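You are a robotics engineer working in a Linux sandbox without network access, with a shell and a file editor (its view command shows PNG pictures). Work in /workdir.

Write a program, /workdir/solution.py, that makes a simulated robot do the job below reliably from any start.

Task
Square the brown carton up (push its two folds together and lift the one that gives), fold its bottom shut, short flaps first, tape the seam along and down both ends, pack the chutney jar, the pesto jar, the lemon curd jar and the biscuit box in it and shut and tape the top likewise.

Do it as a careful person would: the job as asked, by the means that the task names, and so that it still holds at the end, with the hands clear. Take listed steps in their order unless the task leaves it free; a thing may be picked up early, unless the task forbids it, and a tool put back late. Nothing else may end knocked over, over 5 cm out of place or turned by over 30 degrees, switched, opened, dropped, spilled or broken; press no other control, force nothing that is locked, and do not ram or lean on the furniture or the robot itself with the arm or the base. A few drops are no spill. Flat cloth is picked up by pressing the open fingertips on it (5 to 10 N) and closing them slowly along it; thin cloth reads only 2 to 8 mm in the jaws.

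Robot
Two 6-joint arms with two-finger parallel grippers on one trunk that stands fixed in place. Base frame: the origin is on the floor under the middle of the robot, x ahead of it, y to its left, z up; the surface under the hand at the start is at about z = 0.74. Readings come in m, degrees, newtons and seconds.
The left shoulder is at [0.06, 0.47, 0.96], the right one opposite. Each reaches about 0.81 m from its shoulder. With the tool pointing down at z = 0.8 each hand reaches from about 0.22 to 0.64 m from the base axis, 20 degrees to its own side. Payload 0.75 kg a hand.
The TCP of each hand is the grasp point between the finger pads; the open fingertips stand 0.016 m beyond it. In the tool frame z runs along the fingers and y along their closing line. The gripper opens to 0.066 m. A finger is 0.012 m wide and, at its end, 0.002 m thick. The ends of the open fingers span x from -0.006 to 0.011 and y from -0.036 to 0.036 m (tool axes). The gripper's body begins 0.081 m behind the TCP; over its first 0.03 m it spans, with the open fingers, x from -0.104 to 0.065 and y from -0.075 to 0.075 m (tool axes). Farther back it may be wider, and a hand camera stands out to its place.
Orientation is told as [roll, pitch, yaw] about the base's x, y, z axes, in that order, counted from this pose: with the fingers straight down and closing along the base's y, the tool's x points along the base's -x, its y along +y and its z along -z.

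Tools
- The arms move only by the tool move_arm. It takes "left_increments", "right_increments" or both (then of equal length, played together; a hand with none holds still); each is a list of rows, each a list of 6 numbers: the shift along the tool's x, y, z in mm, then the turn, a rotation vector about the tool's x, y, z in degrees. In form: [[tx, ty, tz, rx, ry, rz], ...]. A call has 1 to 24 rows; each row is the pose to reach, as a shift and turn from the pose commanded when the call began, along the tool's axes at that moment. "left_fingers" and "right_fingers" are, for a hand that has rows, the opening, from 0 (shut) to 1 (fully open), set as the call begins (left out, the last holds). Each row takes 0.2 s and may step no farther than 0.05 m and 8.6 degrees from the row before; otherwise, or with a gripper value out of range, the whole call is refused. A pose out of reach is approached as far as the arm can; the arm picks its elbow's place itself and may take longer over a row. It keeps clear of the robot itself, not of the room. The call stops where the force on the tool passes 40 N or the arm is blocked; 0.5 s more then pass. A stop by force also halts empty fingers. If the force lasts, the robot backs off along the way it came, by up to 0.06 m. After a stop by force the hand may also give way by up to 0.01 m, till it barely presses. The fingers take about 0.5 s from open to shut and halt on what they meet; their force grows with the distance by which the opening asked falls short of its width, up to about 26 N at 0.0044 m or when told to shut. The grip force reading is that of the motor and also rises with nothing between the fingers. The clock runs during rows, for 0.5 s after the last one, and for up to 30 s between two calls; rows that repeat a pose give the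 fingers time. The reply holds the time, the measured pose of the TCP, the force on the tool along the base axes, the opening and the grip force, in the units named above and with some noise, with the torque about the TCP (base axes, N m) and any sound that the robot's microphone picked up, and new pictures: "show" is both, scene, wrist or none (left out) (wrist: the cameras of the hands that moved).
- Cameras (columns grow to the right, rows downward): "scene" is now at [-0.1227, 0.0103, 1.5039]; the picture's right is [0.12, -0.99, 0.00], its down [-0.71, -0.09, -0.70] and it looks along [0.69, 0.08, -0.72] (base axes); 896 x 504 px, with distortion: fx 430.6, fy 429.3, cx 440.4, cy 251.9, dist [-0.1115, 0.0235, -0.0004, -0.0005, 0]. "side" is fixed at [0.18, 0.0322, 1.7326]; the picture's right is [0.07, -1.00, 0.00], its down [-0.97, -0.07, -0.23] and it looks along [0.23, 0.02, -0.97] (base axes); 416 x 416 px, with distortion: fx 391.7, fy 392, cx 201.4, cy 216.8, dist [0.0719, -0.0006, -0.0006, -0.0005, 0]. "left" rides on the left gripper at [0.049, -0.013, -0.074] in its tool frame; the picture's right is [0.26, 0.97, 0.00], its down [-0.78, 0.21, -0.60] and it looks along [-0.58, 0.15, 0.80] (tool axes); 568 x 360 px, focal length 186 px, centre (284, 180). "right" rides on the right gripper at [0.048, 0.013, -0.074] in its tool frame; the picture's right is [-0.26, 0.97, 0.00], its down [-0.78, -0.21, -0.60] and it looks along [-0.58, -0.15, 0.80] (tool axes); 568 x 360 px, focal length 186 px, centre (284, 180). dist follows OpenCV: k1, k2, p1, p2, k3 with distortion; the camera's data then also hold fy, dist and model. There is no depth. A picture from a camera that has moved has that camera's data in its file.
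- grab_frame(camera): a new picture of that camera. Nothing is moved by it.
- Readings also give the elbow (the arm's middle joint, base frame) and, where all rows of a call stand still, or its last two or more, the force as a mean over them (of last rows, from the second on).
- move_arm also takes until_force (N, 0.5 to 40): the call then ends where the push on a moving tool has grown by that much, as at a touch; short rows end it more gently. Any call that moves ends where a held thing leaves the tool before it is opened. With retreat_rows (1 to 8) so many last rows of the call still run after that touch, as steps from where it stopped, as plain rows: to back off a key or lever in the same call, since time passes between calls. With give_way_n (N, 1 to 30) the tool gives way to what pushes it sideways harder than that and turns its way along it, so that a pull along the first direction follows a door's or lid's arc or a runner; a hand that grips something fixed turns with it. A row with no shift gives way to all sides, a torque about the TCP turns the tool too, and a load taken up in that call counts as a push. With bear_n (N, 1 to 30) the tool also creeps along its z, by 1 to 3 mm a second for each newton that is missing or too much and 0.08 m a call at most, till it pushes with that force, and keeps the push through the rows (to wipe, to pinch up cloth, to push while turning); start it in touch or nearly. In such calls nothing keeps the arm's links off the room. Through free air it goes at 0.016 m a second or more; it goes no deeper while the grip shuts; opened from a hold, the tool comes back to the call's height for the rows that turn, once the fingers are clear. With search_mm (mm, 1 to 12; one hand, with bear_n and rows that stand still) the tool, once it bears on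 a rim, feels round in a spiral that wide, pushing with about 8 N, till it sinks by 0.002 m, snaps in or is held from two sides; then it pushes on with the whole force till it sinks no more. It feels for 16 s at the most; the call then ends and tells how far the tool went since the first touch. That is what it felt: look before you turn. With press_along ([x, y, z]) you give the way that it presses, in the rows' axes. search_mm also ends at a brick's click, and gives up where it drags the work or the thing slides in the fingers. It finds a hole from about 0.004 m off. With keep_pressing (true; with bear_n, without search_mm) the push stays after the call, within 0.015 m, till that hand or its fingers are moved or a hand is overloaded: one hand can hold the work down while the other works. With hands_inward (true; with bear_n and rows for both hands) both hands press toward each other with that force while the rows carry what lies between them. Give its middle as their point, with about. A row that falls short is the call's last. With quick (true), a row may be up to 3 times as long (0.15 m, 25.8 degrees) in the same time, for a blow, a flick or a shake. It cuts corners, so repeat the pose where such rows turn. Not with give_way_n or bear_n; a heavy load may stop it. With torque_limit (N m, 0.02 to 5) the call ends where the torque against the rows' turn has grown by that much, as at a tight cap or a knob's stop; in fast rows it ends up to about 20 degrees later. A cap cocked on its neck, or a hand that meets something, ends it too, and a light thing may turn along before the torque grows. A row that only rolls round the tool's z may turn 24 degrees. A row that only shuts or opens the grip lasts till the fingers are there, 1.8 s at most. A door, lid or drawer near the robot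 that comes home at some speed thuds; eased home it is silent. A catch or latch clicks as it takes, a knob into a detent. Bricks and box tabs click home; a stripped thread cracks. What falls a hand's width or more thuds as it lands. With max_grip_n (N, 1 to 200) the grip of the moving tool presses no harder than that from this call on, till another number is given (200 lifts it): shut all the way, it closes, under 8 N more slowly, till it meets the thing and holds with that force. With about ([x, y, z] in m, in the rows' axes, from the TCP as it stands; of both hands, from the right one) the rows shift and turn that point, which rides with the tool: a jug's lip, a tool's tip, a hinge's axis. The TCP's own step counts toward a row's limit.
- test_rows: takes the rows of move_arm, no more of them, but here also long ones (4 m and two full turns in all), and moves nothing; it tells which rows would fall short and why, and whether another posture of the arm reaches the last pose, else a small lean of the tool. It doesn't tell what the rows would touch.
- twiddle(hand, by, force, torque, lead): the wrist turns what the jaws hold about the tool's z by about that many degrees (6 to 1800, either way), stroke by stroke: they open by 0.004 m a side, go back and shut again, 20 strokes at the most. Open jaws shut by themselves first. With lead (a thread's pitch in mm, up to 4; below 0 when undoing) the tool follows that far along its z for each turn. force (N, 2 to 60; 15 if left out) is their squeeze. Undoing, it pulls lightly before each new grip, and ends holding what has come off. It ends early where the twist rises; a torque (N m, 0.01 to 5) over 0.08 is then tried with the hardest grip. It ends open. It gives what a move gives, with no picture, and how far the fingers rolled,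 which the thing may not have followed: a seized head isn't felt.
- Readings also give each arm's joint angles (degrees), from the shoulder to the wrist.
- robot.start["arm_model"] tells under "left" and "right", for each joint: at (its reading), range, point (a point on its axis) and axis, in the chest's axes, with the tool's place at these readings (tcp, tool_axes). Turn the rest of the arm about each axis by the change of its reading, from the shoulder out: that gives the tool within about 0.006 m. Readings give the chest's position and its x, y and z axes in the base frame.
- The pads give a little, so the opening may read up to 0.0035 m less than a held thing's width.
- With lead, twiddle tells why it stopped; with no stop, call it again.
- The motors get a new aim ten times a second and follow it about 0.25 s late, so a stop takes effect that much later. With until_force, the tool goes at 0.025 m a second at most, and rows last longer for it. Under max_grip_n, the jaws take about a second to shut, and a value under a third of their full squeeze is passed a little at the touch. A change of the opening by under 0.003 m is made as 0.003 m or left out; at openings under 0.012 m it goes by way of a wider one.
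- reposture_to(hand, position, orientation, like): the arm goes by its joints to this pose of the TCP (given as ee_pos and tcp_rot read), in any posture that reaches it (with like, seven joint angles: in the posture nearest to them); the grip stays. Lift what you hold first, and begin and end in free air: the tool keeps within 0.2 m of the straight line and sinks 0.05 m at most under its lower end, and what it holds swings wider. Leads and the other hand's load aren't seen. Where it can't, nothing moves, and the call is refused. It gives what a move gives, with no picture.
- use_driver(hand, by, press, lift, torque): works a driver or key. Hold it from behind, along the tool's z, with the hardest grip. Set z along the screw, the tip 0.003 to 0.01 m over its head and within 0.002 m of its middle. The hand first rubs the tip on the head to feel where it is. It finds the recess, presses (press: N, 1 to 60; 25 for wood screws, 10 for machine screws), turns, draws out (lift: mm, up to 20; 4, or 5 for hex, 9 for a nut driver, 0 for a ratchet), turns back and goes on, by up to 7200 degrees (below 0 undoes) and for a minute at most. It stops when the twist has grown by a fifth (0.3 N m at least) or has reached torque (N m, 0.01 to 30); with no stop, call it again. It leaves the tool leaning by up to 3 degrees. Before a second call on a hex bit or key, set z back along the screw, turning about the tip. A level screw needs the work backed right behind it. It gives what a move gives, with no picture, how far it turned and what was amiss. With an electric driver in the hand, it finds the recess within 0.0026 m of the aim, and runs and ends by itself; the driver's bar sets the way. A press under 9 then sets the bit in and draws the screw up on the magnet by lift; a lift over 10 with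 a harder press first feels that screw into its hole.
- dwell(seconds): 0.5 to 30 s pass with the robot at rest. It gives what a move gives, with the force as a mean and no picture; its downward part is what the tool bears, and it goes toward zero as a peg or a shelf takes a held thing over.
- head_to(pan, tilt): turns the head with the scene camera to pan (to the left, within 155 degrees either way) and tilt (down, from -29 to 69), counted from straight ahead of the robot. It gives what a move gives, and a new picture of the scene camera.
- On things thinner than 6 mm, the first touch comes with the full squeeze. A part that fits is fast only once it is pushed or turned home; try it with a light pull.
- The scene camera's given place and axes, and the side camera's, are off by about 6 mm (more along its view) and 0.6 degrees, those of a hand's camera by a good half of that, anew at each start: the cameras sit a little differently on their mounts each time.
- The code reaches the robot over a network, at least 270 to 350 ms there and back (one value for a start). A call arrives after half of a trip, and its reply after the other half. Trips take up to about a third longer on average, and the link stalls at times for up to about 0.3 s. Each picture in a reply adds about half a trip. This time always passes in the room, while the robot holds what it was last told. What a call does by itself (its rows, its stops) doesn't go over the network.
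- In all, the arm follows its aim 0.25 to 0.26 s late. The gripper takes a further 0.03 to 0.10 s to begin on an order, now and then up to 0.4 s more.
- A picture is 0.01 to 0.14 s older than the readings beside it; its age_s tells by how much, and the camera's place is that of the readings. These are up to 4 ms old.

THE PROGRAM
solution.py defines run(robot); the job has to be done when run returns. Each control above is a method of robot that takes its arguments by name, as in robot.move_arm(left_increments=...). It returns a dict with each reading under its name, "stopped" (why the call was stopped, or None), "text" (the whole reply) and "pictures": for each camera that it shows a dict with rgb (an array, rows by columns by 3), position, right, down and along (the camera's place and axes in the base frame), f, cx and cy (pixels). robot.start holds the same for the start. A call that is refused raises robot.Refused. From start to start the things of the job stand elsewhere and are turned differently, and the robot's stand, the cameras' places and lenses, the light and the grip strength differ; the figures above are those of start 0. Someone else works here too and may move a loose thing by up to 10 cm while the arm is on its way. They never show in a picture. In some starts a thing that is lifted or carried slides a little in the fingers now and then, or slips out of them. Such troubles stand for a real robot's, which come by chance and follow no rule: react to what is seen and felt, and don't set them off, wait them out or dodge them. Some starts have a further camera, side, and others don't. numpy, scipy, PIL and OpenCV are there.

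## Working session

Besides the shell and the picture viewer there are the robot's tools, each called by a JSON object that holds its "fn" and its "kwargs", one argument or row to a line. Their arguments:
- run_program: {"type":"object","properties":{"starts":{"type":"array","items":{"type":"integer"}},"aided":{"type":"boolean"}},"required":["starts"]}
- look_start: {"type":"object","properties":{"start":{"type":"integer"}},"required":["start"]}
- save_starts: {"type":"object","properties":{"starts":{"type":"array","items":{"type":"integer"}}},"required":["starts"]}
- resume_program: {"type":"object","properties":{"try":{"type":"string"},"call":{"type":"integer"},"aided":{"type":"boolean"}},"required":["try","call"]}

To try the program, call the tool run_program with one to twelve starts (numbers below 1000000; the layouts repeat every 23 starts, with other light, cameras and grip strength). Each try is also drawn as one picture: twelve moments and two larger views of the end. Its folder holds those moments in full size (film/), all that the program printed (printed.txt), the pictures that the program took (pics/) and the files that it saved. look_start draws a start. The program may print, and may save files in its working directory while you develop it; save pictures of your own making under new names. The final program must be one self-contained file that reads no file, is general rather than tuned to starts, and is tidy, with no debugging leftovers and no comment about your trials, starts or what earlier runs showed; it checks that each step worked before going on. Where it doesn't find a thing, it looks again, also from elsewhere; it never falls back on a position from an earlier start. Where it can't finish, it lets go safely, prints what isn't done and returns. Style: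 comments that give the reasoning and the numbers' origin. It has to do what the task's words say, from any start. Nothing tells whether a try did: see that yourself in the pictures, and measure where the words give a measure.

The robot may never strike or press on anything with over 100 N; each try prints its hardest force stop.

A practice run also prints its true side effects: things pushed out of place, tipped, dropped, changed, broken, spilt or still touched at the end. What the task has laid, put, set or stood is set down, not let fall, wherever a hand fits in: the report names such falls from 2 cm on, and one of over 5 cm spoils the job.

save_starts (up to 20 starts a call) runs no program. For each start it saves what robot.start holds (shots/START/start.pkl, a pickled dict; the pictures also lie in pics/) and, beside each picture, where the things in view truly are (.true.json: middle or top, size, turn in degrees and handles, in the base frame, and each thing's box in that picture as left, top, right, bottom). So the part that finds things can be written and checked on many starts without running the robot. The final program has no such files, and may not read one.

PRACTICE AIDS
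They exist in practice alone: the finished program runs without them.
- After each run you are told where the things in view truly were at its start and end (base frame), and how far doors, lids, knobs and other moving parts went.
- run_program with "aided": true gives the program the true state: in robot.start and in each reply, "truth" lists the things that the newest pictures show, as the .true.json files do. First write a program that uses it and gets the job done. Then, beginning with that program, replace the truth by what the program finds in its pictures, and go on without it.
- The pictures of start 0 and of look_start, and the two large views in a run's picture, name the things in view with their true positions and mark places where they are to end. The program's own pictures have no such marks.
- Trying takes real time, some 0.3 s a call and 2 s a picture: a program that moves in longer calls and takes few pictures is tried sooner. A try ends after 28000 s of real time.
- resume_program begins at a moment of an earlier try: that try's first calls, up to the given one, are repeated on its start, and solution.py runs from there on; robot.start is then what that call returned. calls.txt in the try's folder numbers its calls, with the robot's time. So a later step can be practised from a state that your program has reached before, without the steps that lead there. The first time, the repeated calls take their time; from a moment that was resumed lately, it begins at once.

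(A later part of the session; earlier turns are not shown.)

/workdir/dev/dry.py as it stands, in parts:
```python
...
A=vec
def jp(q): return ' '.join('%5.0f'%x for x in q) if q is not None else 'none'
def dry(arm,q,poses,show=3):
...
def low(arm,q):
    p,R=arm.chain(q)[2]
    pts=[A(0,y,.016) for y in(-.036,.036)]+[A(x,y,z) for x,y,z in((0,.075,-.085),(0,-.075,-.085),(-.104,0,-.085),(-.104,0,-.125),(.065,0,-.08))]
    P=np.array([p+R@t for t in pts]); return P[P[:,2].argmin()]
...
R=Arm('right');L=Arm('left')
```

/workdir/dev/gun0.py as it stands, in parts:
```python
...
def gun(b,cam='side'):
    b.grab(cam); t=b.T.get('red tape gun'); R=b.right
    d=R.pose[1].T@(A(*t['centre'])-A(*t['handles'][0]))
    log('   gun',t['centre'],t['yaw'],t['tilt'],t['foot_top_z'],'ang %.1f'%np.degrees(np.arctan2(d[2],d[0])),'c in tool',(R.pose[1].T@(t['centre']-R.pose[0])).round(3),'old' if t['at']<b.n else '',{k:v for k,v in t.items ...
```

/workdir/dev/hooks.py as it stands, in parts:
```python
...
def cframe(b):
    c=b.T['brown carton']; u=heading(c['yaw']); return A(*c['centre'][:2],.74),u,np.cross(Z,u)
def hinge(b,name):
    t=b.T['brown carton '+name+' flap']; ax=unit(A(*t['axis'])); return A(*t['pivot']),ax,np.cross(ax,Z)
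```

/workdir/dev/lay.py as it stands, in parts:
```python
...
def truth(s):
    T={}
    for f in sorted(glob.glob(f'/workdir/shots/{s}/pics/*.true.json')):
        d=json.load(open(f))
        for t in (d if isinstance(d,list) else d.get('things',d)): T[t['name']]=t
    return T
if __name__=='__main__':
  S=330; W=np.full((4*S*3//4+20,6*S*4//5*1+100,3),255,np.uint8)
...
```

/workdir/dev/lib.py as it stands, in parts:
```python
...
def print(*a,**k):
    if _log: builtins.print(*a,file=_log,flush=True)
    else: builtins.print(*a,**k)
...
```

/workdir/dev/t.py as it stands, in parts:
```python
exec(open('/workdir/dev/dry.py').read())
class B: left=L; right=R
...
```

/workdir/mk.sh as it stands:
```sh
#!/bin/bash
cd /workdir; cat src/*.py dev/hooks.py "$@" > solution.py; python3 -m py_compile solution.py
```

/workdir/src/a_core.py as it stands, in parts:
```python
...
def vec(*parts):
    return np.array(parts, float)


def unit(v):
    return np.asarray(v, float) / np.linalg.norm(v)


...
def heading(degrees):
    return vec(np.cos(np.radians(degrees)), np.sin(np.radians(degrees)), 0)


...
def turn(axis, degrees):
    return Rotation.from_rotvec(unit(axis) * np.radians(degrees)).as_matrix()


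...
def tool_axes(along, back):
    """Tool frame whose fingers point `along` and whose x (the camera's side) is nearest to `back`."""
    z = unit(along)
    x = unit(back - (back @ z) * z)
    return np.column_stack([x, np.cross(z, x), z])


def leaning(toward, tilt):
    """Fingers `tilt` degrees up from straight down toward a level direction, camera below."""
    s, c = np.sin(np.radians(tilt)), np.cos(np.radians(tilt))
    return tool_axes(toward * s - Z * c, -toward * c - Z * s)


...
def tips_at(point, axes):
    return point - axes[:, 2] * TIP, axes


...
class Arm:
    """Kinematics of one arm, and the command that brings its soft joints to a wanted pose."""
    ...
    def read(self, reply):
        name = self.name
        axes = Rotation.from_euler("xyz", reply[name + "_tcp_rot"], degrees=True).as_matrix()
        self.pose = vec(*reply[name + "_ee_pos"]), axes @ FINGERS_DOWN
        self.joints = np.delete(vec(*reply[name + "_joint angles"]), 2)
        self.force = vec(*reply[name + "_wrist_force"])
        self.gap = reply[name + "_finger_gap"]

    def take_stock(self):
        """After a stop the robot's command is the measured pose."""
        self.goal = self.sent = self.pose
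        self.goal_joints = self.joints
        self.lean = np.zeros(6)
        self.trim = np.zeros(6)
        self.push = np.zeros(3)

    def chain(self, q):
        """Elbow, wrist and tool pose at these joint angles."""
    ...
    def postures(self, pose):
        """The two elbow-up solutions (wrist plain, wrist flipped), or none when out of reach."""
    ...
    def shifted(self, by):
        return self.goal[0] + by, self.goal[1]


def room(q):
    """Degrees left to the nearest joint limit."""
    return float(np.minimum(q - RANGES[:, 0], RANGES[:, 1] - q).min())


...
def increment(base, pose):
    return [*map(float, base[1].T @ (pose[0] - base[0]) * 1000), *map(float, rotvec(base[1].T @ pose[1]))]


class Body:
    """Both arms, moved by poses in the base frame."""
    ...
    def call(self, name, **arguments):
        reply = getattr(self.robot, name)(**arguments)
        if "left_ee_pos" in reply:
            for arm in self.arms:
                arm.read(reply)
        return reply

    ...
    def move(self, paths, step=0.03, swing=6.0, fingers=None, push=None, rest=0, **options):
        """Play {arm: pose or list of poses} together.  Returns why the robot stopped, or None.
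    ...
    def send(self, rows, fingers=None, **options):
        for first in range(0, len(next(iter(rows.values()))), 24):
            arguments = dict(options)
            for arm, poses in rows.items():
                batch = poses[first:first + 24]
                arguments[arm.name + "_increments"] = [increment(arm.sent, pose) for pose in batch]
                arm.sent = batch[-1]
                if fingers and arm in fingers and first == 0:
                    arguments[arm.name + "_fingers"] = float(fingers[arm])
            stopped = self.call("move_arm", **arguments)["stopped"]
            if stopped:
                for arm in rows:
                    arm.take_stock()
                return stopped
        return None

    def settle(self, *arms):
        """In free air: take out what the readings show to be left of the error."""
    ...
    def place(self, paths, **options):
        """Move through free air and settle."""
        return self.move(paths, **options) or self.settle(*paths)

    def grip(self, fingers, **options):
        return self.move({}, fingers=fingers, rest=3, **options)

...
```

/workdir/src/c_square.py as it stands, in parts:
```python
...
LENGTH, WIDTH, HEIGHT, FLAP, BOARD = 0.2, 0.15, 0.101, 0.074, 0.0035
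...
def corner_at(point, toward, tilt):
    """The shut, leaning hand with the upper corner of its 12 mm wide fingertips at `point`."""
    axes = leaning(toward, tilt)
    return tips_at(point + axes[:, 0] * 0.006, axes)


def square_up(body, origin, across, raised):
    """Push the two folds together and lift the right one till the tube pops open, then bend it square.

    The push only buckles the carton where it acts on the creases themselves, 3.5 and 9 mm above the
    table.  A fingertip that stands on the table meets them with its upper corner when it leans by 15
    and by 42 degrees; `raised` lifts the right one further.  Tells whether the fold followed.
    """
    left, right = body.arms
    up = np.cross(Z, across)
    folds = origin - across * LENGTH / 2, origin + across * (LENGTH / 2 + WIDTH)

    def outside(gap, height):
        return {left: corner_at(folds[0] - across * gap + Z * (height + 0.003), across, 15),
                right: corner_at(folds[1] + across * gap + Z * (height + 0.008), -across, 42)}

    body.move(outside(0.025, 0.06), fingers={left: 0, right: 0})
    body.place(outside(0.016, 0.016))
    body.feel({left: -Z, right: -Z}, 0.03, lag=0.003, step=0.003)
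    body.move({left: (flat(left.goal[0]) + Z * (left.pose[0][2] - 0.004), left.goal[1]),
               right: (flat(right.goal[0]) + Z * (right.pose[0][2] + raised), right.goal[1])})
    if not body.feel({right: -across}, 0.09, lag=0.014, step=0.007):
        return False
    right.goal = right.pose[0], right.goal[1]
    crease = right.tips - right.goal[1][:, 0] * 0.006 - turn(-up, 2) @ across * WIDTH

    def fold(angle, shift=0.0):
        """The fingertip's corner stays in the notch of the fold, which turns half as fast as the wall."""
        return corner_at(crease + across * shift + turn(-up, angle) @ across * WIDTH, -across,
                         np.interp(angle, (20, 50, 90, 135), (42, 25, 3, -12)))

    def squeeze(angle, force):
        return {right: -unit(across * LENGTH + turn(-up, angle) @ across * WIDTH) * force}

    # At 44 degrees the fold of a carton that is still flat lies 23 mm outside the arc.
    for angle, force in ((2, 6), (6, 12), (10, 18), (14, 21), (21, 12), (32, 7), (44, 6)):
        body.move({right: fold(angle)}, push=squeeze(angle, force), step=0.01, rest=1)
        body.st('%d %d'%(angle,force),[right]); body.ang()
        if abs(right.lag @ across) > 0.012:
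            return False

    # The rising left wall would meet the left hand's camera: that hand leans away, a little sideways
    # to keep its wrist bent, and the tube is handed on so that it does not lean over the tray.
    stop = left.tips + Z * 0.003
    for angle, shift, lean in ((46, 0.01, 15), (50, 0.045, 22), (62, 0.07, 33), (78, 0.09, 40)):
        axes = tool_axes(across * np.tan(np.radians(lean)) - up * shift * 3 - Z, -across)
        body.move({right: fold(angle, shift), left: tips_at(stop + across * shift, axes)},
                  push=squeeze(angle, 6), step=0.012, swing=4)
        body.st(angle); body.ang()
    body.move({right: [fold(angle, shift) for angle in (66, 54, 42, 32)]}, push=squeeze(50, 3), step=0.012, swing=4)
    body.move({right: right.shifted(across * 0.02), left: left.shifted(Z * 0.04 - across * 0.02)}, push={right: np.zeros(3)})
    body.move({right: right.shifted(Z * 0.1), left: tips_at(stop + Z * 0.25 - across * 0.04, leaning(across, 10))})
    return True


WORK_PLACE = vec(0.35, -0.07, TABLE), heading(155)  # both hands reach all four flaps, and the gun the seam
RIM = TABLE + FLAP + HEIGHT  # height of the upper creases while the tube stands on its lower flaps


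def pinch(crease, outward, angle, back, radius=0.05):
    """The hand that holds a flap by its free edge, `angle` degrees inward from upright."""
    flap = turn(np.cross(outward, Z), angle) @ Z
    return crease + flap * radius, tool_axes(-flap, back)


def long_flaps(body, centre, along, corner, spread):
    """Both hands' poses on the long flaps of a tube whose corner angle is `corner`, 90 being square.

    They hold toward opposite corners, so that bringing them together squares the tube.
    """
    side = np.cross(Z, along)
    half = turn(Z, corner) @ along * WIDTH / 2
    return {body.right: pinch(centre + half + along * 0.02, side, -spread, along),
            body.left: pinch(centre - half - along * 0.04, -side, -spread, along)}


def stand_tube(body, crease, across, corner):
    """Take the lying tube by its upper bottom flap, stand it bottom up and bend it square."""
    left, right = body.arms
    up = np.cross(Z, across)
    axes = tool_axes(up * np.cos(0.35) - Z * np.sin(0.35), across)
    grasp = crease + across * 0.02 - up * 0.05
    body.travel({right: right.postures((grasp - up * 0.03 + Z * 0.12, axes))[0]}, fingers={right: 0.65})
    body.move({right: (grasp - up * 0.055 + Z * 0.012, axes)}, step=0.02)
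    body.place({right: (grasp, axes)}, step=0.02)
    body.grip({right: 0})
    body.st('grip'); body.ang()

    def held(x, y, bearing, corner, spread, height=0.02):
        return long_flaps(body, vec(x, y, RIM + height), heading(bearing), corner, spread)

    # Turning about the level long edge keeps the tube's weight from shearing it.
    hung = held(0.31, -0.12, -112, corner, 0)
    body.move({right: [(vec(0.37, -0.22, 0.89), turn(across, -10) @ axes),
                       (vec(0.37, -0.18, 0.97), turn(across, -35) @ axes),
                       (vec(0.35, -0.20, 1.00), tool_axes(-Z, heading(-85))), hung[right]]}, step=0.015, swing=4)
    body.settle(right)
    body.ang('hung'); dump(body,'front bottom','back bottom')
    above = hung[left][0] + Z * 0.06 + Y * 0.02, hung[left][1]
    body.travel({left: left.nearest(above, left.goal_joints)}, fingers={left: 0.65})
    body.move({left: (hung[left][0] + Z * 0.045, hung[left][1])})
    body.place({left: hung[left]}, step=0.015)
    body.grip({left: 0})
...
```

View /workdir/v/m.png

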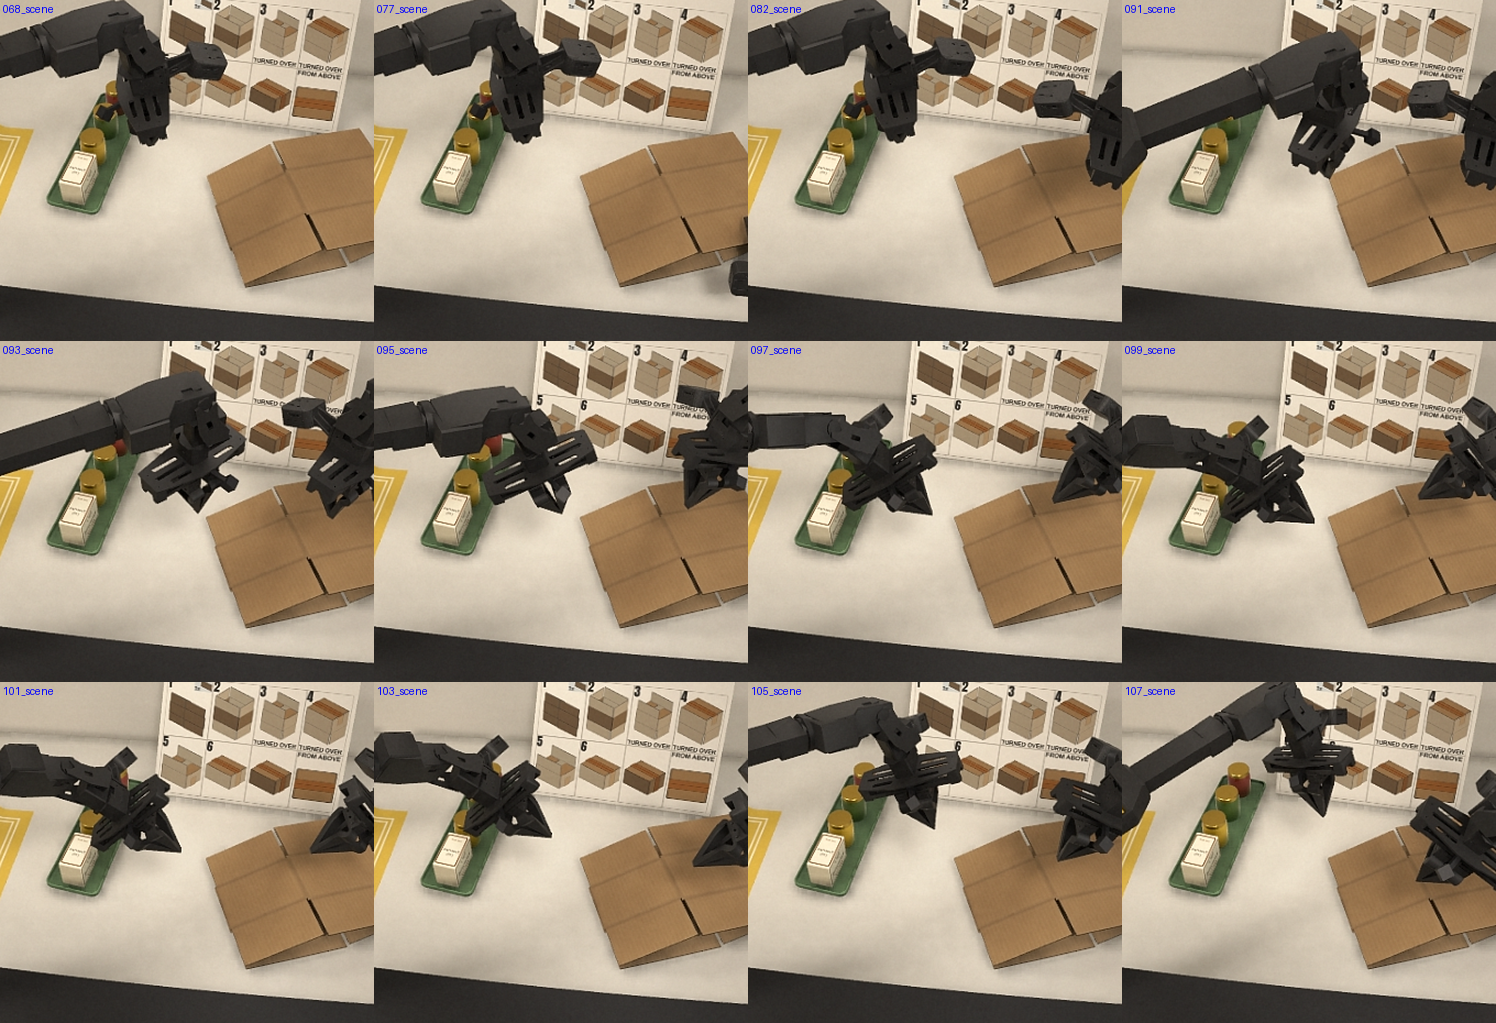

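```bash
cd /workdir && cat > dev/zone.py <<'E'
import sys; sys.path.insert(0,'/workdir/dev')
from lay import *
S=900
def base():
    im=np.full((640,1300,3),255,np.uint8)
    for x in np.arange(.2,.86,.1): cv2.line(im,px((x,-.72)),px((x,.72)),(220,220,220)); cv2.putText(im,'%.1f'%x,px((x,.72)),0,.5,(0,0,0))
    for y in np.arange(-.7,.71,.1): cv2.line(im,px((.1,y)),px((.9,y)),(220,220,220)); cv2.putText(im,'%.1f'%y,px((.16,y)),0,.5,(0,0,0))
    for s in range(23):
        T=truth(s)
        for n,t in T.items():
            if 'carton' in n or 'size' not in t: continue
            col={'pantry tray':(0,150,0),'red tape gun':(0,0,220),'leaflet':(200,0,0)}.get(n,(0,160,220) if 'jar' in n or 'bisc' in n else (180,180,180))
            if 'jar' in n: cv2.circle(im,px(t['centre']),int(.026*S),col)
            else: rect(im,t['centre'],t['size'][0],t['size'][1],t['yaw'],col)
    return im
px=lambda p:(int(650-p[1]*S),int(765-p[0]*S))
def rect(im,c,a,b,yaw,col,w=1):
    u=np.array([np.cos(np.radians(yaw)),np.sin(np.radians(yaw))]); v=np.array([-u[1],u[0]])
    cv2.polylines(im,[np.array([px(np.array(c[:2])+u*i*a/2+v*j*b/2) for i,j in((1,1),(1,-1),(-1,-1),(-1,1))])],1,col,w)
if __name__=='__main__':
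    im=base(); u=np.array([np.cos(np.radians(-70)),np.sin(np.radians(-70))])
    rect(im,np.array([.39,-.10])+u*.075,.35,.249,-70,(30,90,160),2)
    rect(im,(.35,-.07),.2,.15,155,(0,0,0),2)
    cv2.imwrite('/workdir/v/zone.png',im)
E
python3 dev/zone.py
```

```text
(no output)
```

View /workdir/v/zone.png

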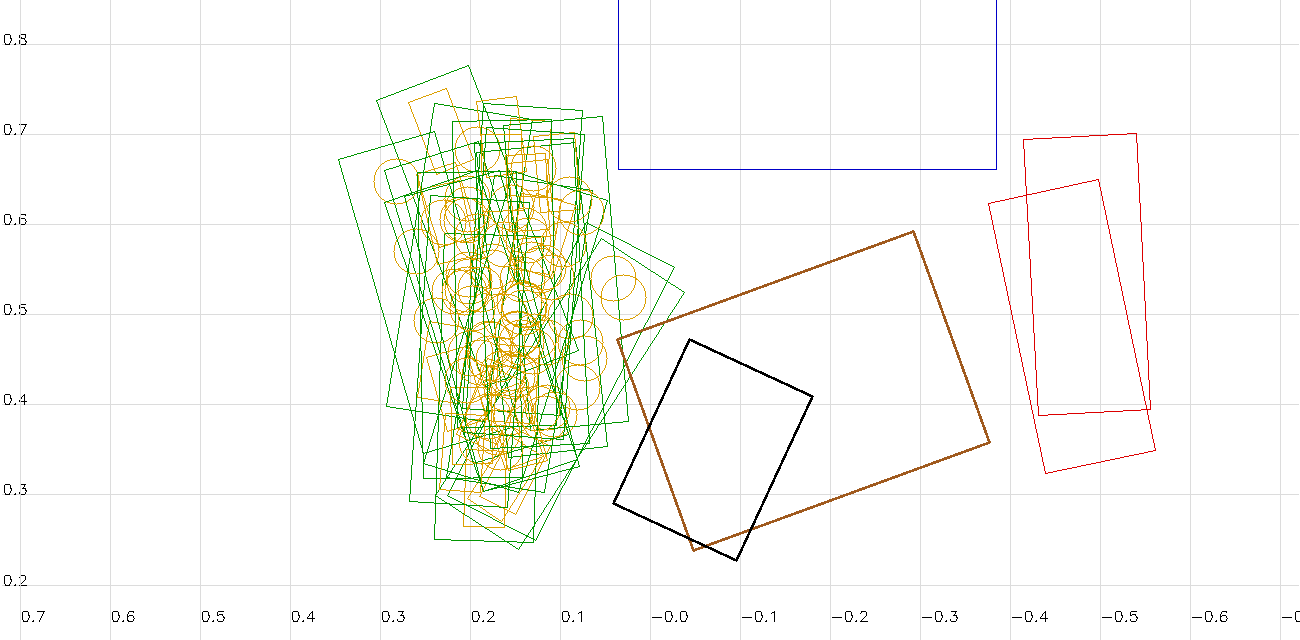

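```bash
cd /workdir
python3 - <<'E'
s=open('/workdir/src/a_core.py').read()
s=s.replace('''            stopped = self.call("move_arm", **arguments)["stopped"]
''','''            reply = self.call("move_arm", **arguments)
            stopped = reply["stopped"] or ("out of reach" if "out of reach" in reply["text"] else None)
''')
open('/workdir/src/a_core.py','w').write(s)
s=open('/workdir/src/c_square.py').read()
old=s[s.index("    axes = tool_axes(up * np.cos(0.35)"):s.index("    body.grip({right: 0})")]
new='''    grasp = crease + across * 0.02 - up * 0.05

    def dipping(tilt):
        return tool_axes(turn(across, -tilt) @ up, across)

    # There is no room behind the flap for a straight way in: the lower finger swings under its edge.
    body.move({right: (grasp - up * 0.035 + Z * 0.09, dipping(65))}, fingers={right: 0.65})
    body.place({right: (grasp - up * 0.035 + Z * 0.03, dipping(55))}, step=0.02)
    body.move({right: [(grasp - up * 0.02 + Z * 0.004, dipping(42)), (grasp, dipping(24))]}, step=0.012, swing=4)
    body.settle(right)
'''
s=s.replace(old,new).replace("turn(across, -10) @ axes","dipping(32)").replace("turn(across, -35) @ axes","dipping(55)")
open('/workdir/src/c_square.py','w').write(s)
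E
cat > dev/t.py <<'E'
exec(open('/workdir/dev/dry.py').read())
across=heading(-73); up=np.cross(Z,across); crease=A(.404,-.293,.82); grasp = crease + across * 0.02 - up * 0.05
dipping=lambda t: tool_axes(turn(across, -t) @ up, across)
q=R.postures(tips_at(A(.5,-.393,.927),leaning(-across,35)))[0]; print(jp(q))
for p in [(grasp - up * 0.035 + Z * 0.09, dipping(65)),(grasp - up * 0.035 + Z * 0.03, dipping(55)),(grasp - up * 0.02 + Z * 0.004, dipping(42)), (grasp, dipping(24)),(vec(0.37, -0.22, 0.89),dipping(32)),(vec(0.37, -0.18, 0.97),dipping(55))]:
    q=dry(R,q,[p],0); print('      wrist',R.chain(q)[1], [jp(x) for x in R.postures(p)])
E
python3 dev/t.py
```

```text
   -5    28    80    32    87  -118
end    30   -16   142   -11    31   -69 room 36 minq5 31 maxstep 20
      wrist [ 0.248 -0.362  1.091] ['   30   -16   142   -11    31   -69', '   30   -16   142   169   -31   111']
end    32    -7   154   -96     9    19 room 24 minq5 9 maxstep 61
      wrist [ 0.219 -0.37   1.014] ['   32    -7   154   -96     9    19', '   32    -7   154    84    -9  -161']
end    34     8   159  -158    35    83 room 17 minq5 15 maxstep 42
      wrist [ 0.201 -0.376  0.958] ['   34     8   159  -158    35    83', '   34     8   159    22   -35   -97']
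end    35    27   159  -163    72    92 room 12 minq5 44 maxstep 9
      wrist [ 0.187 -0.38   0.901] ['   35    27   159  -163    72    92', '   35    27   159    17   -72   -88']
end    54     6   142  -121    36    58 room 19 minq5 36 maxstep 11
      wrist [ 0.208 -0.27   0.996] ['   54     6   142  -121    36    58', '   54     6   142    59   -36  -122']
end    52    -1   116   -31    39   -35 room 41 minq5 27 maxstep 29
      wrist [ 0.26  -0.214  1.134] ['   52    -1   116   -31    39   -35', '   52    -1   116   149   -39   145']
```

```bash
cd /workdir && python3 - <<'E'
s=open('/workdir/src/c_square.py').read()
old=s[s.index("def pinch(crease"):s.index("    body.settle(right)\n    body.ang('hung')")]
new='''SKEW = 33  # the right hand takes the lying tube this far from the right: there is no room straight behind it


def pinch(crease, outward, angle, back, skew=0, radius=0.05):
    """The hand that holds a flap by its free edge, `angle` degrees inward from upright.

    Within the flap's plane the hand leans by `skew` degrees toward `back`, the side of its camera.
    """
    flap, skew = turn(np.cross(outward, Z), angle) @ Z, np.radians(skew)
    return crease + flap * radius, tool_axes(-flap * np.cos(skew) - back * np.sin(skew), back)


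def long_flaps(body, centre, along, corner, spread):
    """Both hands' poses on the long flaps of a tube whose corner angle is `corner`, 90 being square.

    They hold toward opposite corners, so that bringing them together squares the tube.
    """
    side = np.cross(Z, along)
    half = turn(Z, corner) @ along * WIDTH / 2
    return {body.right: pinch(centre + half + along * 0.01, side, -spread, along, SKEW),
            body.left: pinch(centre - half - along * 0.04, -side, -spread, along)}


def stand_tube(body, crease, across, corner):
    """Take the lying tube by its upper bottom flap, stand it bottom up and bend it square."""
    left, right = body.arms
    grasp = crease + across * 0.01 - np.cross(Z, across) * 0.05
    ahead = turn(Z, 90 + SKEW) @ across

    def dipping(tilt):
        return tool_axes(ahead - Z * np.tan(np.radians(tilt)), np.cross(ahead, Z))

    body.move({right: (grasp - ahead * 0.06 + Z * 0.1, dipping(60))}, fingers={right: 0.65})
    body.place({right: (grasp - ahead * 0.06 + Z * 0.02, dipping(35))}, step=0.02)
    body.move({right: [(grasp - ahead * 0.035 + Z * 0.004, dipping(26)), (grasp, dipping(22))]}, step=0.012, swing=4)
    body.settle(right)
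    body.grip({right: 0})
    body.st('grip'); body.ang()

    def held(x, y, bearing, corner, spread, height=0.02):
        return long_flaps(body, vec(x, y, RIM + height), heading(bearing), corner, spread)

    def swung(point, angle):
        return point, turn(across, -angle) @ dipping(22 - angle / 4.1)

    # Turning about the level long edge keeps the tube's weight from shearing it.
    hung = held(0.31, -0.12, -112, corner, 0)
    body.move({right: [swung(grasp + Z * 0.06, 10), swung(grasp + Z * 0.15, 45), swung(grasp + Z * 0.19, 90),
                       hung[right]]}, step=0.015, swing=4)
'''
s=s.replace(old,new)
open('/workdir/src/c_square.py','w').write(s)
E
cat >> dev/dry.py <<'E'
class Fake(Body):
    """Plays a routine offline and reports the joints."""
    def __init__(s,ql,qr,quiet=False):
        s.left,s.right=s.arms=L,R; s.quiet=quiet; s.worst={}; s.T={}; s.n=0
        for a,q in((L,ql),(R,qr)): a.joints=A(*q); a.pose=a.chain(a.joints)[2]; a.gap=.0035; a.force=np.zeros(3); a.take_stock()
        s.tr={L:[],R:[]}
        for a in s.arms:
            def aim(pose,fade=True,a=a,f=Arm.aim):
                q0=a.goal_joints; r=f(a,pose,fade); s.tr[a].append((a.goal_joints,np.abs(a.goal_joints-q0).max())); return r
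            a.aim=aim
    def send(s,rows,fingers=None,**o):
        for a in rows:
            a.pose=a.goal; a.joints=a.goal_joints; a.sent=rows[a][-1]; t=s.tr[a]; s.tr[a]=[]
            if not t: continue
            w=min(room(q) for q,_ in t),min(abs(q[4]) for q,_ in t),max(d for _,d in t),min(np.hypot(*(a.chain(q)[1]-a.shoulder)[:2]) for q,_ in t),min(low(a,q)[2] for q,_ in t)
            bad=w[0]<8 or w[1]<20 or w[2]>15 or w[3]<.14
            if (bad or not s.quiet) and len(t)>1: print(a.name[0],jp(a.joints),a.tips,'room %.0f q5 %.0f step %.0f rad %.2f low %.3f'%w,'<<<<' if bad else '')
    def call(s,*a,**k): return {}
    def feel(s,ways,*a,**k): return list(ways)
    def st(s,*a,**k): pass
    def ang(s,*a,**k): pass
    def mark(s,*a,**k): pass
    def grab(s,*a,**k): pass
def dump(*a): pass
log=print
E
cat > dev/t.py <<'E'
exec(open('/workdir/dev/dry.py').read())
across=heading(-73)
b=Fake(L.postures(tips_at(A(.346,.066,.996),leaning(across,10)))[0],R.postures(tips_at(A(.5,-.393,.927),leaning(-across,35)))[0])
stand_tube(b,A(.404,-.293,.82),across,30)
E
python3 dev/t.py
```

```text
r     9   -21   145    33    37  -155 [ 0.326 -0.357  0.906] room 20 q5 37 step 9 rad 0.20 low 0.888 Traceback (most recent call last):
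  File "/workdir/dev/t.py", line 4, in <module>
    stand_tube(b,A(.404,-.293,.82),across,30)
    ~~~~~~~~~~^^^^^^^^^^^^^^^^^^^^^^^^^^^^^^^
  File "<string>", line 122, in stand_tube
  File "<string>", line 265, in place
  File "<string>", line 232, in move
  File "<string>", line 32, in aim
  File "<string>", line 142, in aim
Failed: the right arm cannot reach [ 0.321 -0.363  0.888]
```

```bash
cd /workdir && cat > dev/e15.py <<'E'
def run(robot):
    b=Body(robot,resume=("047",53)); L,R=b.arms
    across=heading(-73); up=np.cross(Z,across)
    dipping=lambda t: tool_axes(turn(across, -t) @ up, across)
    b.move({R:(A(.36,-.22,.97),dipping(60))}); b.move({R:(A(.38,-.24,.92),dipping(30))})
    for y in (-.2,-.25,-.3):
      for t in (15,25,35):
        rows=[increment(R.sent,(A(x,y,.815),dipping(t))) for x in np.arange(.40,.27,-.01)]
        r=robot.test_rows(right_increments=rows)
        log(y,t,r['text'][:200].replace('\n',' '))
E
./mk.sh dev/e15.py
```

```text
(no output)
```

{"fn": "resume_program", "kwargs": {
  "try": "047_start0",
  "call": 53,
  "aided": true
}}

```text
start 0: the program ran to its end; ended at 74 s after 11 calls; force stops 0; side effects: none; picture: runs/049_start0/film.png
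truly, at the start (base frame, m): brown carton middle [0.358, 0.006, 0.742], turned -72.0 degrees; chutney jar middle [0.684, 0.192, 0.778], turned 73.0 degrees; brown carton inside top [0.316, -0.008, 0.818], turned -72.0 degrees; pesto jar middle [0.605, 0.204, 0.778], turned 82.0 degrees; lemon curd jar middle [0.526, 0.217, 0.778], turned 91.0 degrees; biscuit box middle [0.447, 0.229, 0.774], turned 81.0 degrees; brown carton back bottom flap middle [0.319, -0.164, 0.751], turned to 0.0 degrees (shut 90.0, open 0.0); brown carton back wall middle [0.404, -0.137, 0.751], turned to 178.0 degrees (shut 90.0, open 0.0); brown carton front bottom flap middle [0.274, -0.021, 0.742], turned to 0.0 degrees (shut 90.0, open 0.0); brown carton left bottom flap middle [0.27, 0.004, 0.748], turned to 0.0 degrees (shut 90.0, open 0.0); brown carton left wall middle [0.351, 0.03, 0.748], turned to 2.0 degrees (shut 90.0, open 0.0); brown carton back top flap middle [0.488, -0.11, 0.751], turned to 0.0 degrees (shut 90.0, open 0.0); brown carton front top flap middle [0.443, 0.033, 0.742], turned to 0.0 degrees (shut 90.0, open 0.0); brown carton left top flap middle [0.432, 0.055, 0.748], turned to 0.0 degrees (shut 90.0, open 0.0); pantry tray middle [0.558, 0.212, 0.746], turned 81.0 degrees
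truly, at the end (base frame, m): brown carton middle [0.413, -0.154, 0.742], turned -73.0 degrees; chutney jar middle [0.684, 0.192, 0.778], turned 73.0 degrees; brown carton inside top [0.37, -0.167, 0.818], turned -73.0 degrees; pesto jar middle [0.605, 0.204, 0.778], turned 82.0 degrees; lemon curd jar middle [0.526, 0.217, 0.778], turned 91.0 degrees; biscuit box middle [0.447, 0.229, 0.774], turned 81.0 degrees; brown carton back bottom flap middle [0.367, -0.304, 0.82], turned to 0.0 degrees (shut 90.0, open 0.0); brown carton back wall middle [0.452, -0.278, 0.82], turned to 150.3 degrees (shut 90.0, open 0.0); brown carton left bottom flap middle [0.321, -0.145, 0.783], turned to 0.0 degrees (shut 90.0, open 0.0); brown carton right bottom flap middle [0.381, -0.337, 0.779], turned to 0.0 degrees (shut 90.0, open 0.0); brown carton left wall middle [0.402, -0.119, 0.783], turned to 29.7 degrees (shut 90.0, open 0.0); brown carton front bottom flap middle [0.328, -0.18, 0.742], turned to 0.0 degrees (shut 90.0, open 0.0); brown carton back top flap middle [0.537, -0.251, 0.82], turned to 0.0 degrees (shut 90.0, open 0.0); brown carton left top flap middle [0.483, -0.094, 0.783], turned to 0.0 degrees (shut 90.0, open 0.0); brown carton front top flap middle [0.498, -0.127, 0.742], turned to 0.0 degrees (shut 90.0, open 0.0); red tape gun middle [0.528, -0.489, 0.769], turned -14.0 degrees
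truly, parts that move: brown carton back bottom flap turns from 90 (shut) to 0 (open) degrees: 0 at the start, 0 to 0 on the way, 0 at the end; brown carton back wall turns from 90 (shut) to 0 (open) degrees: 178 at the start, 150.3 to 178 on the way, 150.3 at the end; brown carton front bottom flap turns from 90 (shut) to 0 (open) degrees: 0 at the start, 0 to 0 on the way, 0 at the end; brown carton left bottom flap turns from 90 (shut) to 0 (open) degrees: 0 at the start, 0 to 0 on the way, 0 at the end; brown carton left wall turns from 90 (shut) to 0 (open) degrees: 2 at the start, 2 to 29.7 on the way, 29.7 at the end; brown carton back top flap turns from 90 (shut) to 0 (open) degrees: 0 at the start, 0 to 0 on the way, 0 at the end; brown carton front top flap turns from 90 (shut) to 0 (open) degrees: 0 at the start, 0 to 0 on the way, 0 at the end; brown carton left top flap turns from 90 (shut) to 0 (open) degrees: 0 at the start, 0 to 0 on the way, 0 at the end
```

```bash
cd /workdir && ./L
```

```text
/workdir/runs/049_start0/ 03:01
-0.2 15 right hand would fall short: row 7, 8, 9, 10, 11, 12, 13 (row 7: the arm would meet the robot's body; short by 0.01 m and 0.0 degrees; no clear posture reaches the last pose from her
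-0.2 25 right hand would fall short: row 12, 13 (row 12: the arm would meet the robot's body; short by 0.011 m and 0.0 degrees; no clear posture reaches the last pose from here)
-0.2 35 right hand would fall short: row 12, 13 (row 12: the arm would meet the robot's body; short by 0.011 m and 0.0 degrees; no clear posture reaches the last pose from here; it does with
-0.25 15 right hand would fall short: row 6, 7, 8, 9, 10, 11, 12, 13 (row 6: the arm would meet the robot's body; short by 0.004 m and 0.0 degrees; no clear posture reaches the last pose fro
-0.25 25 right hand would fall short: row 12, 13 (row 12: the arm would meet the robot's body; short by 0.011 m and 0.0 degrees; no clear posture reaches the last pose from here)
-0.25 35 right hand would fall short: row 12, 13 (row 12: the arm would meet the robot's body; short by 0.011 m and 0.0 degrees; no clear posture reaches the last pose from here; it does wit
-0.3 15 right hand would fall short: row 6, 7, 8, 9, 10, 11, 12, 13 (row 6: the arm would meet the robot's body; short by 0.005 m and 0.0 degrees; no clear posture reaches the last pose from
-0.3 25 right hand would fall short: row 12, 13 (row 12: the arm would meet the robot's body; short by 0.011 m and 0.0 degrees; no clear posture reaches the last pose from here)
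-0.3 35 right hand would fall short: row 12, 13 (row 12: the arm would meet the robot's body; short by 0.011 m and 0.0 degrees; no clear posture reaches the last pose from here; it does with
```

```bash
cd /workdir
python3 - <<'E'
s=open('/workdir/src/c_square.py').read()
old=s[s.index("    def fold(angle, shift=0.0):"):s.index("WORK_PLACE =")]
new='''    def fold(angle, shift=0.0):
        """The fingertip's corner stays in the notch of the fold, which turns half as fast as the wall."""
        return corner_at(crease + shift + turn(-up, angle) @ across * WIDTH, -across,
                         np.interp(angle, (20, 50, 90), (42, 25, 3)))

    def squeeze(angle, force):
        return {right: -unit(across * LENGTH + turn(-up, angle) @ across * WIDTH) * force}

    # At 44 degrees the fold of a carton that is still flat lies 23 mm outside the arc.
    for angle, force in ((2, 6), (6, 12), (10, 18), (14, 21), (21, 12), (32, 7), (44, 6)):
        body.move({right: fold(angle)}, push=squeeze(angle, force), step=0.01, rest=1)
        body.st('%d %d'%(angle,force),[right]); body.ang()
        if abs(right.lag @ across) > 0.012:
            return False

    # The creases spring back by 50 degrees, so the tube is opened to 80 to stay open at 30.  The rising
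    # left wall would meet the left hand's camera: that hand leans away, a little sideways to keep its
    # wrist bent, and the tube is handed to the right meanwhile so that it does not lean over the tray.
    stop = left.tips + Z * 0.003
    for angle, aside, ahead, lean in ((46, 0.01, 0, 15), (50, 0.04, 0, 22), (62, 0.06, 0, 33), (78, 0.07, 0, 40),
                                      (62, 0.06, 0.01, 33), (48, 0.04, 0.02, 22), (32, 0.02, 0.02, 15)):
        shift = across * aside + up * ahead
        axes = tool_axes(across * np.tan(np.radians(lean)) - up * (lean - 15) / 90 - Z, -across)
        body.move({right: fold(angle, shift), left: tips_at(stop + shift, axes)},
                  push=squeeze(angle, 6), step=0.012, swing=4)
        body.st(angle); body.ang()
    body.move({right: right.goal}, push={right: np.zeros(3)})
    body.move({right: [right.shifted(across * 0.02), right.shifted(across * 0.02 + Z * 0.1)],
               left: [left.shifted(Z * 0.03 - across * 0.02), tips_at(stop + Z * 0.25 - across * 0.04, leaning(across, 10))]})
    return True


'''
s=s.replace(old,new)
old=s[s.index("SKEW = 33"):s.index("def long_flaps")]
new='''

def pinch(crease, outward, angle, back, radius=0.05):
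    """The hand that holds a flap by its free edge, `angle` degrees inward from upright."""
    flap = turn(np.cross(outward, Z), angle) @ Z
    return crease + flap * radius, tool_axes(-flap, back)


'''
s=s.replace(old,new).replace("along * 0.01, side, -spread, along, SKEW)","along * 0.02, side, -spread, along)")
old=s[s.index("    grasp = crease + across * 0.01"):s.index("    body.settle(right)\n    body.grip")]
new='''    up = np.cross(Z, across)
    grasp = crease + across * 0.02 - up * 0.05

    def dipping(tilt):
        return tool_axes(turn(across, -tilt) @ up, across)

    # There is no room behind the flap for a straight way in: the lower finger swings under its edge.
    body.move({right: (grasp - up * 0.03 + Z * 0.11, dipping(75))}, fingers={right: 0.65})
    body.place({right: (grasp - up * 0.035 + Z * 0.03, dipping(50))}, step=0.02, swing=4)
    body.move({right: [(grasp - up * 0.02 + Z * 0.004, dipping(40)), (grasp, dipping(24))]}, step=0.012, swing=4)
'''
s=s.replace(old,new)
old=s[s.index("    def swung(point"):s.index("    body.settle(right)\n    body.ang('hung')")]
new='''    # Turning about the level long edge keeps the tube's weight from shearing it.
    hung = held(0.31, -0.12, -112, corner, 0)
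    body.move({right: [(grasp + Z * 0.07 + up * 0.01, dipping(32)), (grasp + Z * 0.15 + up * 0.02, dipping(55)),
                       (grasp + Z * 0.18 + up * 0.02, dipping(90)), hung[right]]}, step=0.015, swing=4)
'''
s=s.replace(old,new)
open('/workdir/src/c_square.py','w').write(s)
E
cat > dev/t.py <<'E'
exec(open('/workdir/dev/dry.py').read())
across=heading(-72)
b=Fake(L.postures(tips_at(A(.346,.066,.996),leaning(across,10)))[0],R.postures(tips_at(A(.5,-.33,.927),leaning(-across,35)))[0])
square_up(b,A(.383,-.077,.74),across,0)
stand_tube(b,A(.404,-.22,.82),across,30)
E
python3 dev/t.py
cat > dev/p1r.py <<'E'
def run(robot):
    b=Body(robot,resume=("046",8)); L,R=b.arms
    o,u,v=cframe(b); r=square_up(b,o,u,0); b.ang('squared')
    if not r: return
    o,u,v=cframe(b); p,ax,_=hinge(b,'back bottom')
    stand_tube(b,p,u,30); dump(b,'bottom'); b.grab('side')
E
./mk.sh dev/p1r.py
```

```text
l    54    32    93     7    41   -22 [0.343 0.047 0.801] room 38 q5 41 step 6 rad 0.45 low 0.801 
r    -1    37    94    42    71  -131 [ 0.469 -0.343  0.804] room 33 q5 71 step 3 rad 0.45 low 0.804 
l    55    38    91     8    36   -23 [0.345 0.039 0.757] room 32 q5 36 step 3 rad 0.46 low 0.757 
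r    -0    43    94    44    66  -135 [ 0.467 -0.334  0.76 ] room 27 q5 66 step 3 rad 0.45 low 0.760 
r    -0    43    94    44    66  -135 [ 0.467 -0.334  0.76 ] room 27 q5 66 step 0 rad 0.45 low 0.760 
r    -0    41    95    44    67  -134 [ 0.466 -0.334  0.77 ] room 28 q5 67 step 1 rad 0.45 low 0.765 
r     0    40    95    43    68  -133 [ 0.466 -0.332  0.781] room 30 q5 67 step 1 rad 0.45 low 0.776 
r     0    38    95    43    69  -132 [ 0.465 -0.33   0.791] room 31 q5 68 step 1 rad 0.45 low 0.786 
r     1    36    96    43    69  -130 [ 0.464 -0.325  0.809] room 33 q5 69 step 1 rad 0.45 low 0.797 
r     5    30    97    38    67  -122 [ 0.46  -0.313  0.835] room 36 q5 67 step 2 rad 0.44 low 0.815 
r    10    24    98    31    66  -113 [ 0.454 -0.295  0.86 ] room 42 q5 66 step 3 rad 0.43 low 0.841 
r     8    23    96    27    68  -112 [ 0.463 -0.322  0.871] room 46 q5 67 step 1 rad 0.43 low 0.866 
l    53    42    86    20    34   -32 [0.358 0.001 0.756] room 28 q5 34 step 4 rad 0.48 low 0.754 
r    12    20    95    20    68  -104 [ 0.461 -0.317  0.889] room 48 q5 68 step 2 rad 0.43 low 0.876 
l    51    44    88    47    29   -56 [ 0.364 -0.018  0.756] room 26 q5 29 step 8 rad 0.48 low 0.749 
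r    20    18    93    10    69   -92 [ 0.452 -0.289  0.904] room 51 q5 68 step 4 rad 0.43 low 0.894 
l    49    45    89    67    28   -74 [ 0.367 -0.028  0.756] room 25 q5 28 step 7 rad 0.47 low 0.747 
r    12    22    92    20    69  -104 [ 0.47  -0.314  0.889] room 48 q5 68 step 3 rad 0.43 low 0.889 
l    49    45    87    47    30   -57 [ 0.373 -0.015  0.756] room 25 q5 28 step 5 rad 0.47 low 0.747 
r     8    27    90    27    70  -112 [ 0.483 -0.32   0.868] room 43 q5 69 step 2 rad 0.44 low 0.868 
l    51    44    83    20    35   -35 [0.377 0.007 0.756] room 26 q5 31 step 7 rad 0.48 low 0.750 
r     3    33    90    36    71  -122 [ 0.485 -0.326  0.835] room 37 q5 70 step 3 rad 0.46 low 0.835 
l    53    42    84     7    40   -24 [0.371 0.026 0.756] room 27 q5 37 step 5 rad 0.49 low 0.755 
r     3    33    90    36    71  -122 [ 0.485 -0.326  0.835] room 37 q5 71 step 0 rad 0.46 low 0.835 
r     1    26    82    34    85  -114 [ 0.491 -0.345  0.935] room 36 q5 72 step 2 rad 0.47 low 0.835 
l    54    17    76     3    78   -19 [0.333 0.077 1.006] room 31 q5 40 step 5 rad 0.44 low 0.771 
r    40    -6   124    -8    48   -63 [ 0.338 -0.262  0.915] room 49 q5 48 step 14 rad 0.29 low 0.905 
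r    48     1   148  -103    19    38 [ 0.339 -0.262  0.838] room 30 q5 17 step 28 rad 0.22 low 0.815 <<<<
r    51    27   150  -146    63    88 [ 0.377 -0.25   0.813] room 27 q5 24 step 17 rad 0.20 low 0.781 <<<<
r    45     2   102     0    76   -23 [ 0.313 -0.213  0.969] room 28 q5 20 step 27 rad 0.21 low 0.795 <<<<
l    61    40    31    -0   109   129 [0.315 0.011 1.029] room 17 q5 80 step 6 rad 0.45 low 1.007 
l    62    42    40    -0    98   130 [ 0.315 -0.009  0.969] room 20 q5 98 step 14 rad 0.54 low 0.969 
r    44     7    96     5    77    -2 [ 0.327 -0.189  0.969] room 49 q5 76 step 3 rad 0.37 low 0.966 
l    61    35    53    -1    87   106 [0.327 0.003 0.969] room 29 q5 87 step 4 rad 0.52 low 0.966 
r    36     9    95    21    72     6 [ 0.348 -0.167  0.967] room 49 q5 72 step 2 rad 0.39 low 0.955 
l    58    20    80     3    60    83 [0.33  0.015 0.967] room 38 q5 60 step 5 rad 0.46 low 0.955 
r    28     8   106    45    60    -3 [ 0.367 -0.156  0.961] room 56 q5 60 step 4 rad 0.38 low 0.938 
l    52    12   100    32    36    41 [0.333 0.02  0.961] room 51 q5 36 step 9 rad 0.40 low 0.938 
r    26    10   110    59    56   -13 [ 0.381 -0.145  0.957] room 60 q5 56 step 5 rad 0.37 low 0.929 
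l    51    13   106    59    30    11 [0.319 0.007 0.957] room 57 q5 30 step 11 rad 0.39 low 0.929 
r    24     5   117    60    56   -15 [ 0.356 -0.165  0.957] room 61 q5 56 step 2 rad 0.34 low 0.929 
l    46    13   106    60    34     7 [0.344 0.026 0.957] room 57 q5 31 step 1 rad 0.39 low 0.929 
r    25     0   123    61    55   -17 [ 0.329 -0.172  0.957] room 55 q5 55 step 2 rad 0.31 low 0.929 
l    42    15   102    59    37     6 [0.371 0.034 0.957] room 55 q5 35 step 1 rad 0.39 low 0.929 
r    41    -0   109    22    57    31 [ 0.32  -0.159  0.966] room 57 q5 52 step 7 rad 0.31 low 0.932 
l    49    26    71    17    65    44 [0.38  0.019 0.966] room 44 q5 39 step 9 rad 0.41 low 0.932 
r    52    -4   116     8    44    72 [ 0.294 -0.142  0.949] room 62 q5 44 step 7 rad 0.32 low 0.934 
l    45    49    34    23    88    21 [ 0.424 -0.006  0.949] room 21 q5 67 step 9 rad 0.49 low 0.934 
```

{"fn": "resume_program", "kwargs": {
  "try": "046_start0",
  "call": 8,
  "aided": true
}}

```text
start 0: the program ran to its end; ended at 123 s after 84 calls; force stops 0; side effects: carton back bottom is still touched; picture: runs/050_start0/film.png
truly, at the start (base frame, m): brown carton middle [0.358, 0.006, 0.742], turned -72.0 degrees; chutney jar middle [0.684, 0.192, 0.778], turned 73.0 degrees; brown carton inside top [0.316, -0.008, 0.818], turned -72.0 degrees; pesto jar middle [0.605, 0.204, 0.778], turned 82.0 degrees; lemon curd jar middle [0.526, 0.217, 0.778], turned 91.0 degrees; biscuit box middle [0.447, 0.229, 0.774], turned 81.0 degrees; brown carton back bottom flap middle [0.319, -0.164, 0.751], turned to 0.0 degrees (shut 90.0, open 0.0); brown carton back wall middle [0.404, -0.137, 0.751], turned to 178.0 degrees (shut 90.0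, open 0.0); brown carton front bottom flap middle [0.274, -0.021, 0.742], turned to 0.0 degrees (shut 90.0, open 0.0); brown carton left bottom flap middle [0.27, 0.004, 0.748], turned to 0.0 degrees (shut 90.0, open 0.0); brown carton left wall middle [0.351, 0.03, 0.748], turned to 2.0 degrees (shut 90.0, open 0.0); brown carton back top flap middle [0.488, -0.11, 0.751], turned to 0.0 degrees (shut 90.0, open 0.0); brown carton front top flap middle [0.443, 0.033, 0.742], turned to 0.0 degrees (shut 90.0, open 0.0); brown carton left top flap middle [0.432, 0.055, 0.748], turned to 0.0 degrees (shut 90.0, open 0.0); pantry tray middle [0.558, 0.212, 0.746], turned 81.0 degrees
truly, at the end (base frame, m): brown carton middle [0.421, -0.026, 0.88], turned 167.0 degrees; chutney jar middle [0.684, 0.192, 0.778], turned 73.0 degrees; brown carton inside top [0.407, -0.109, 0.908], turned 167.0 degrees; pesto jar middle [0.605, 0.204, 0.778], turned 82.0 degrees; lemon curd jar middle [0.526, 0.217, 0.778], turned 91.0 degrees; biscuit box middle [0.447, 0.229, 0.774], turned 81.0 degrees; brown carton back bottom flap middle [0.295, -0.131, 0.961], turned to -18.2 degrees (shut 90.0, open 0.0); brown carton front bottom flap middle [0.43, -0.053, 0.964], turned to 10.9 degrees (shut 90.0, open 0.0); brown carton right bottom flap middle [0.269, -0.058, 0.98], turned to 0.0 degrees (shut 90.0, open 0.0); brown carton back wall middle [0.288, -0.099, 0.88], turned to 137.9 degrees (shut 90.0, open 0.0); brown carton left bottom flap middle [0.463, -0.11, 0.942], turned to -5.9 degrees (shut 90.0, open 0.0); brown carton right wall middle [0.258, -0.038, 0.898], turned to 42.1 degrees (shut 90.0, open 0.0); brown carton left wall middle [0.451, -0.087, 0.861], turned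 to 42.1 degrees (shut 90.0, open 0.0); brown carton front top flap middle [0.41, -0.005, 0.795], turned to 0.9 degrees (shut 90.0, open 0.0); brown carton left top flap middle [0.441, -0.067, 0.779], turned to -1.4 degrees (shut 90.0, open 0.0); brown carton back top flap middle [0.276, -0.078, 0.794], turned to -0.2 degrees (shut 90.0, open 0.0)
truly, parts that move: brown carton back bottom flap turns from 90 (shut) to 0 (open) degrees: 0 at the start, -48.8 to 1.8 on the way, -18.2 at the end; brown carton back wall turns from 90 (shut) to 0 (open) degrees: 178 at the start, 98.3 to 178 on the way, 137.9 at the end; brown carton front bottom flap turns from 90 (shut) to 0 (open) degrees: 0 at the start, 0 to 37.9 on the way, 10.9 at the end; brown carton left bottom flap turns from 90 (shut) to 0 (open) degrees: 0 at the start, -8.1 to 0 on the way, -5.9 at the end; brown carton left wall turns from 90 (shut) to 0 (open) degrees: 2 at the start, 2 to 81.7 on the way, 42.1 at the end; brown carton back top flap turns from 90 (shut) to 0 (open) degrees: 0 at the start, -3.4 to 0 on the way, -0.2 at the end; brown carton front top flap turns from 90 (shut) to 0 (open) degrees: 0 at the start, 0 to 6.2 on the way, 0.9 at the end; brown carton left top flap turns from 90 (shut) to 0 (open) degrees: 0 at the start, -1.9 to 0 on the way, -1.4 at the end
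```

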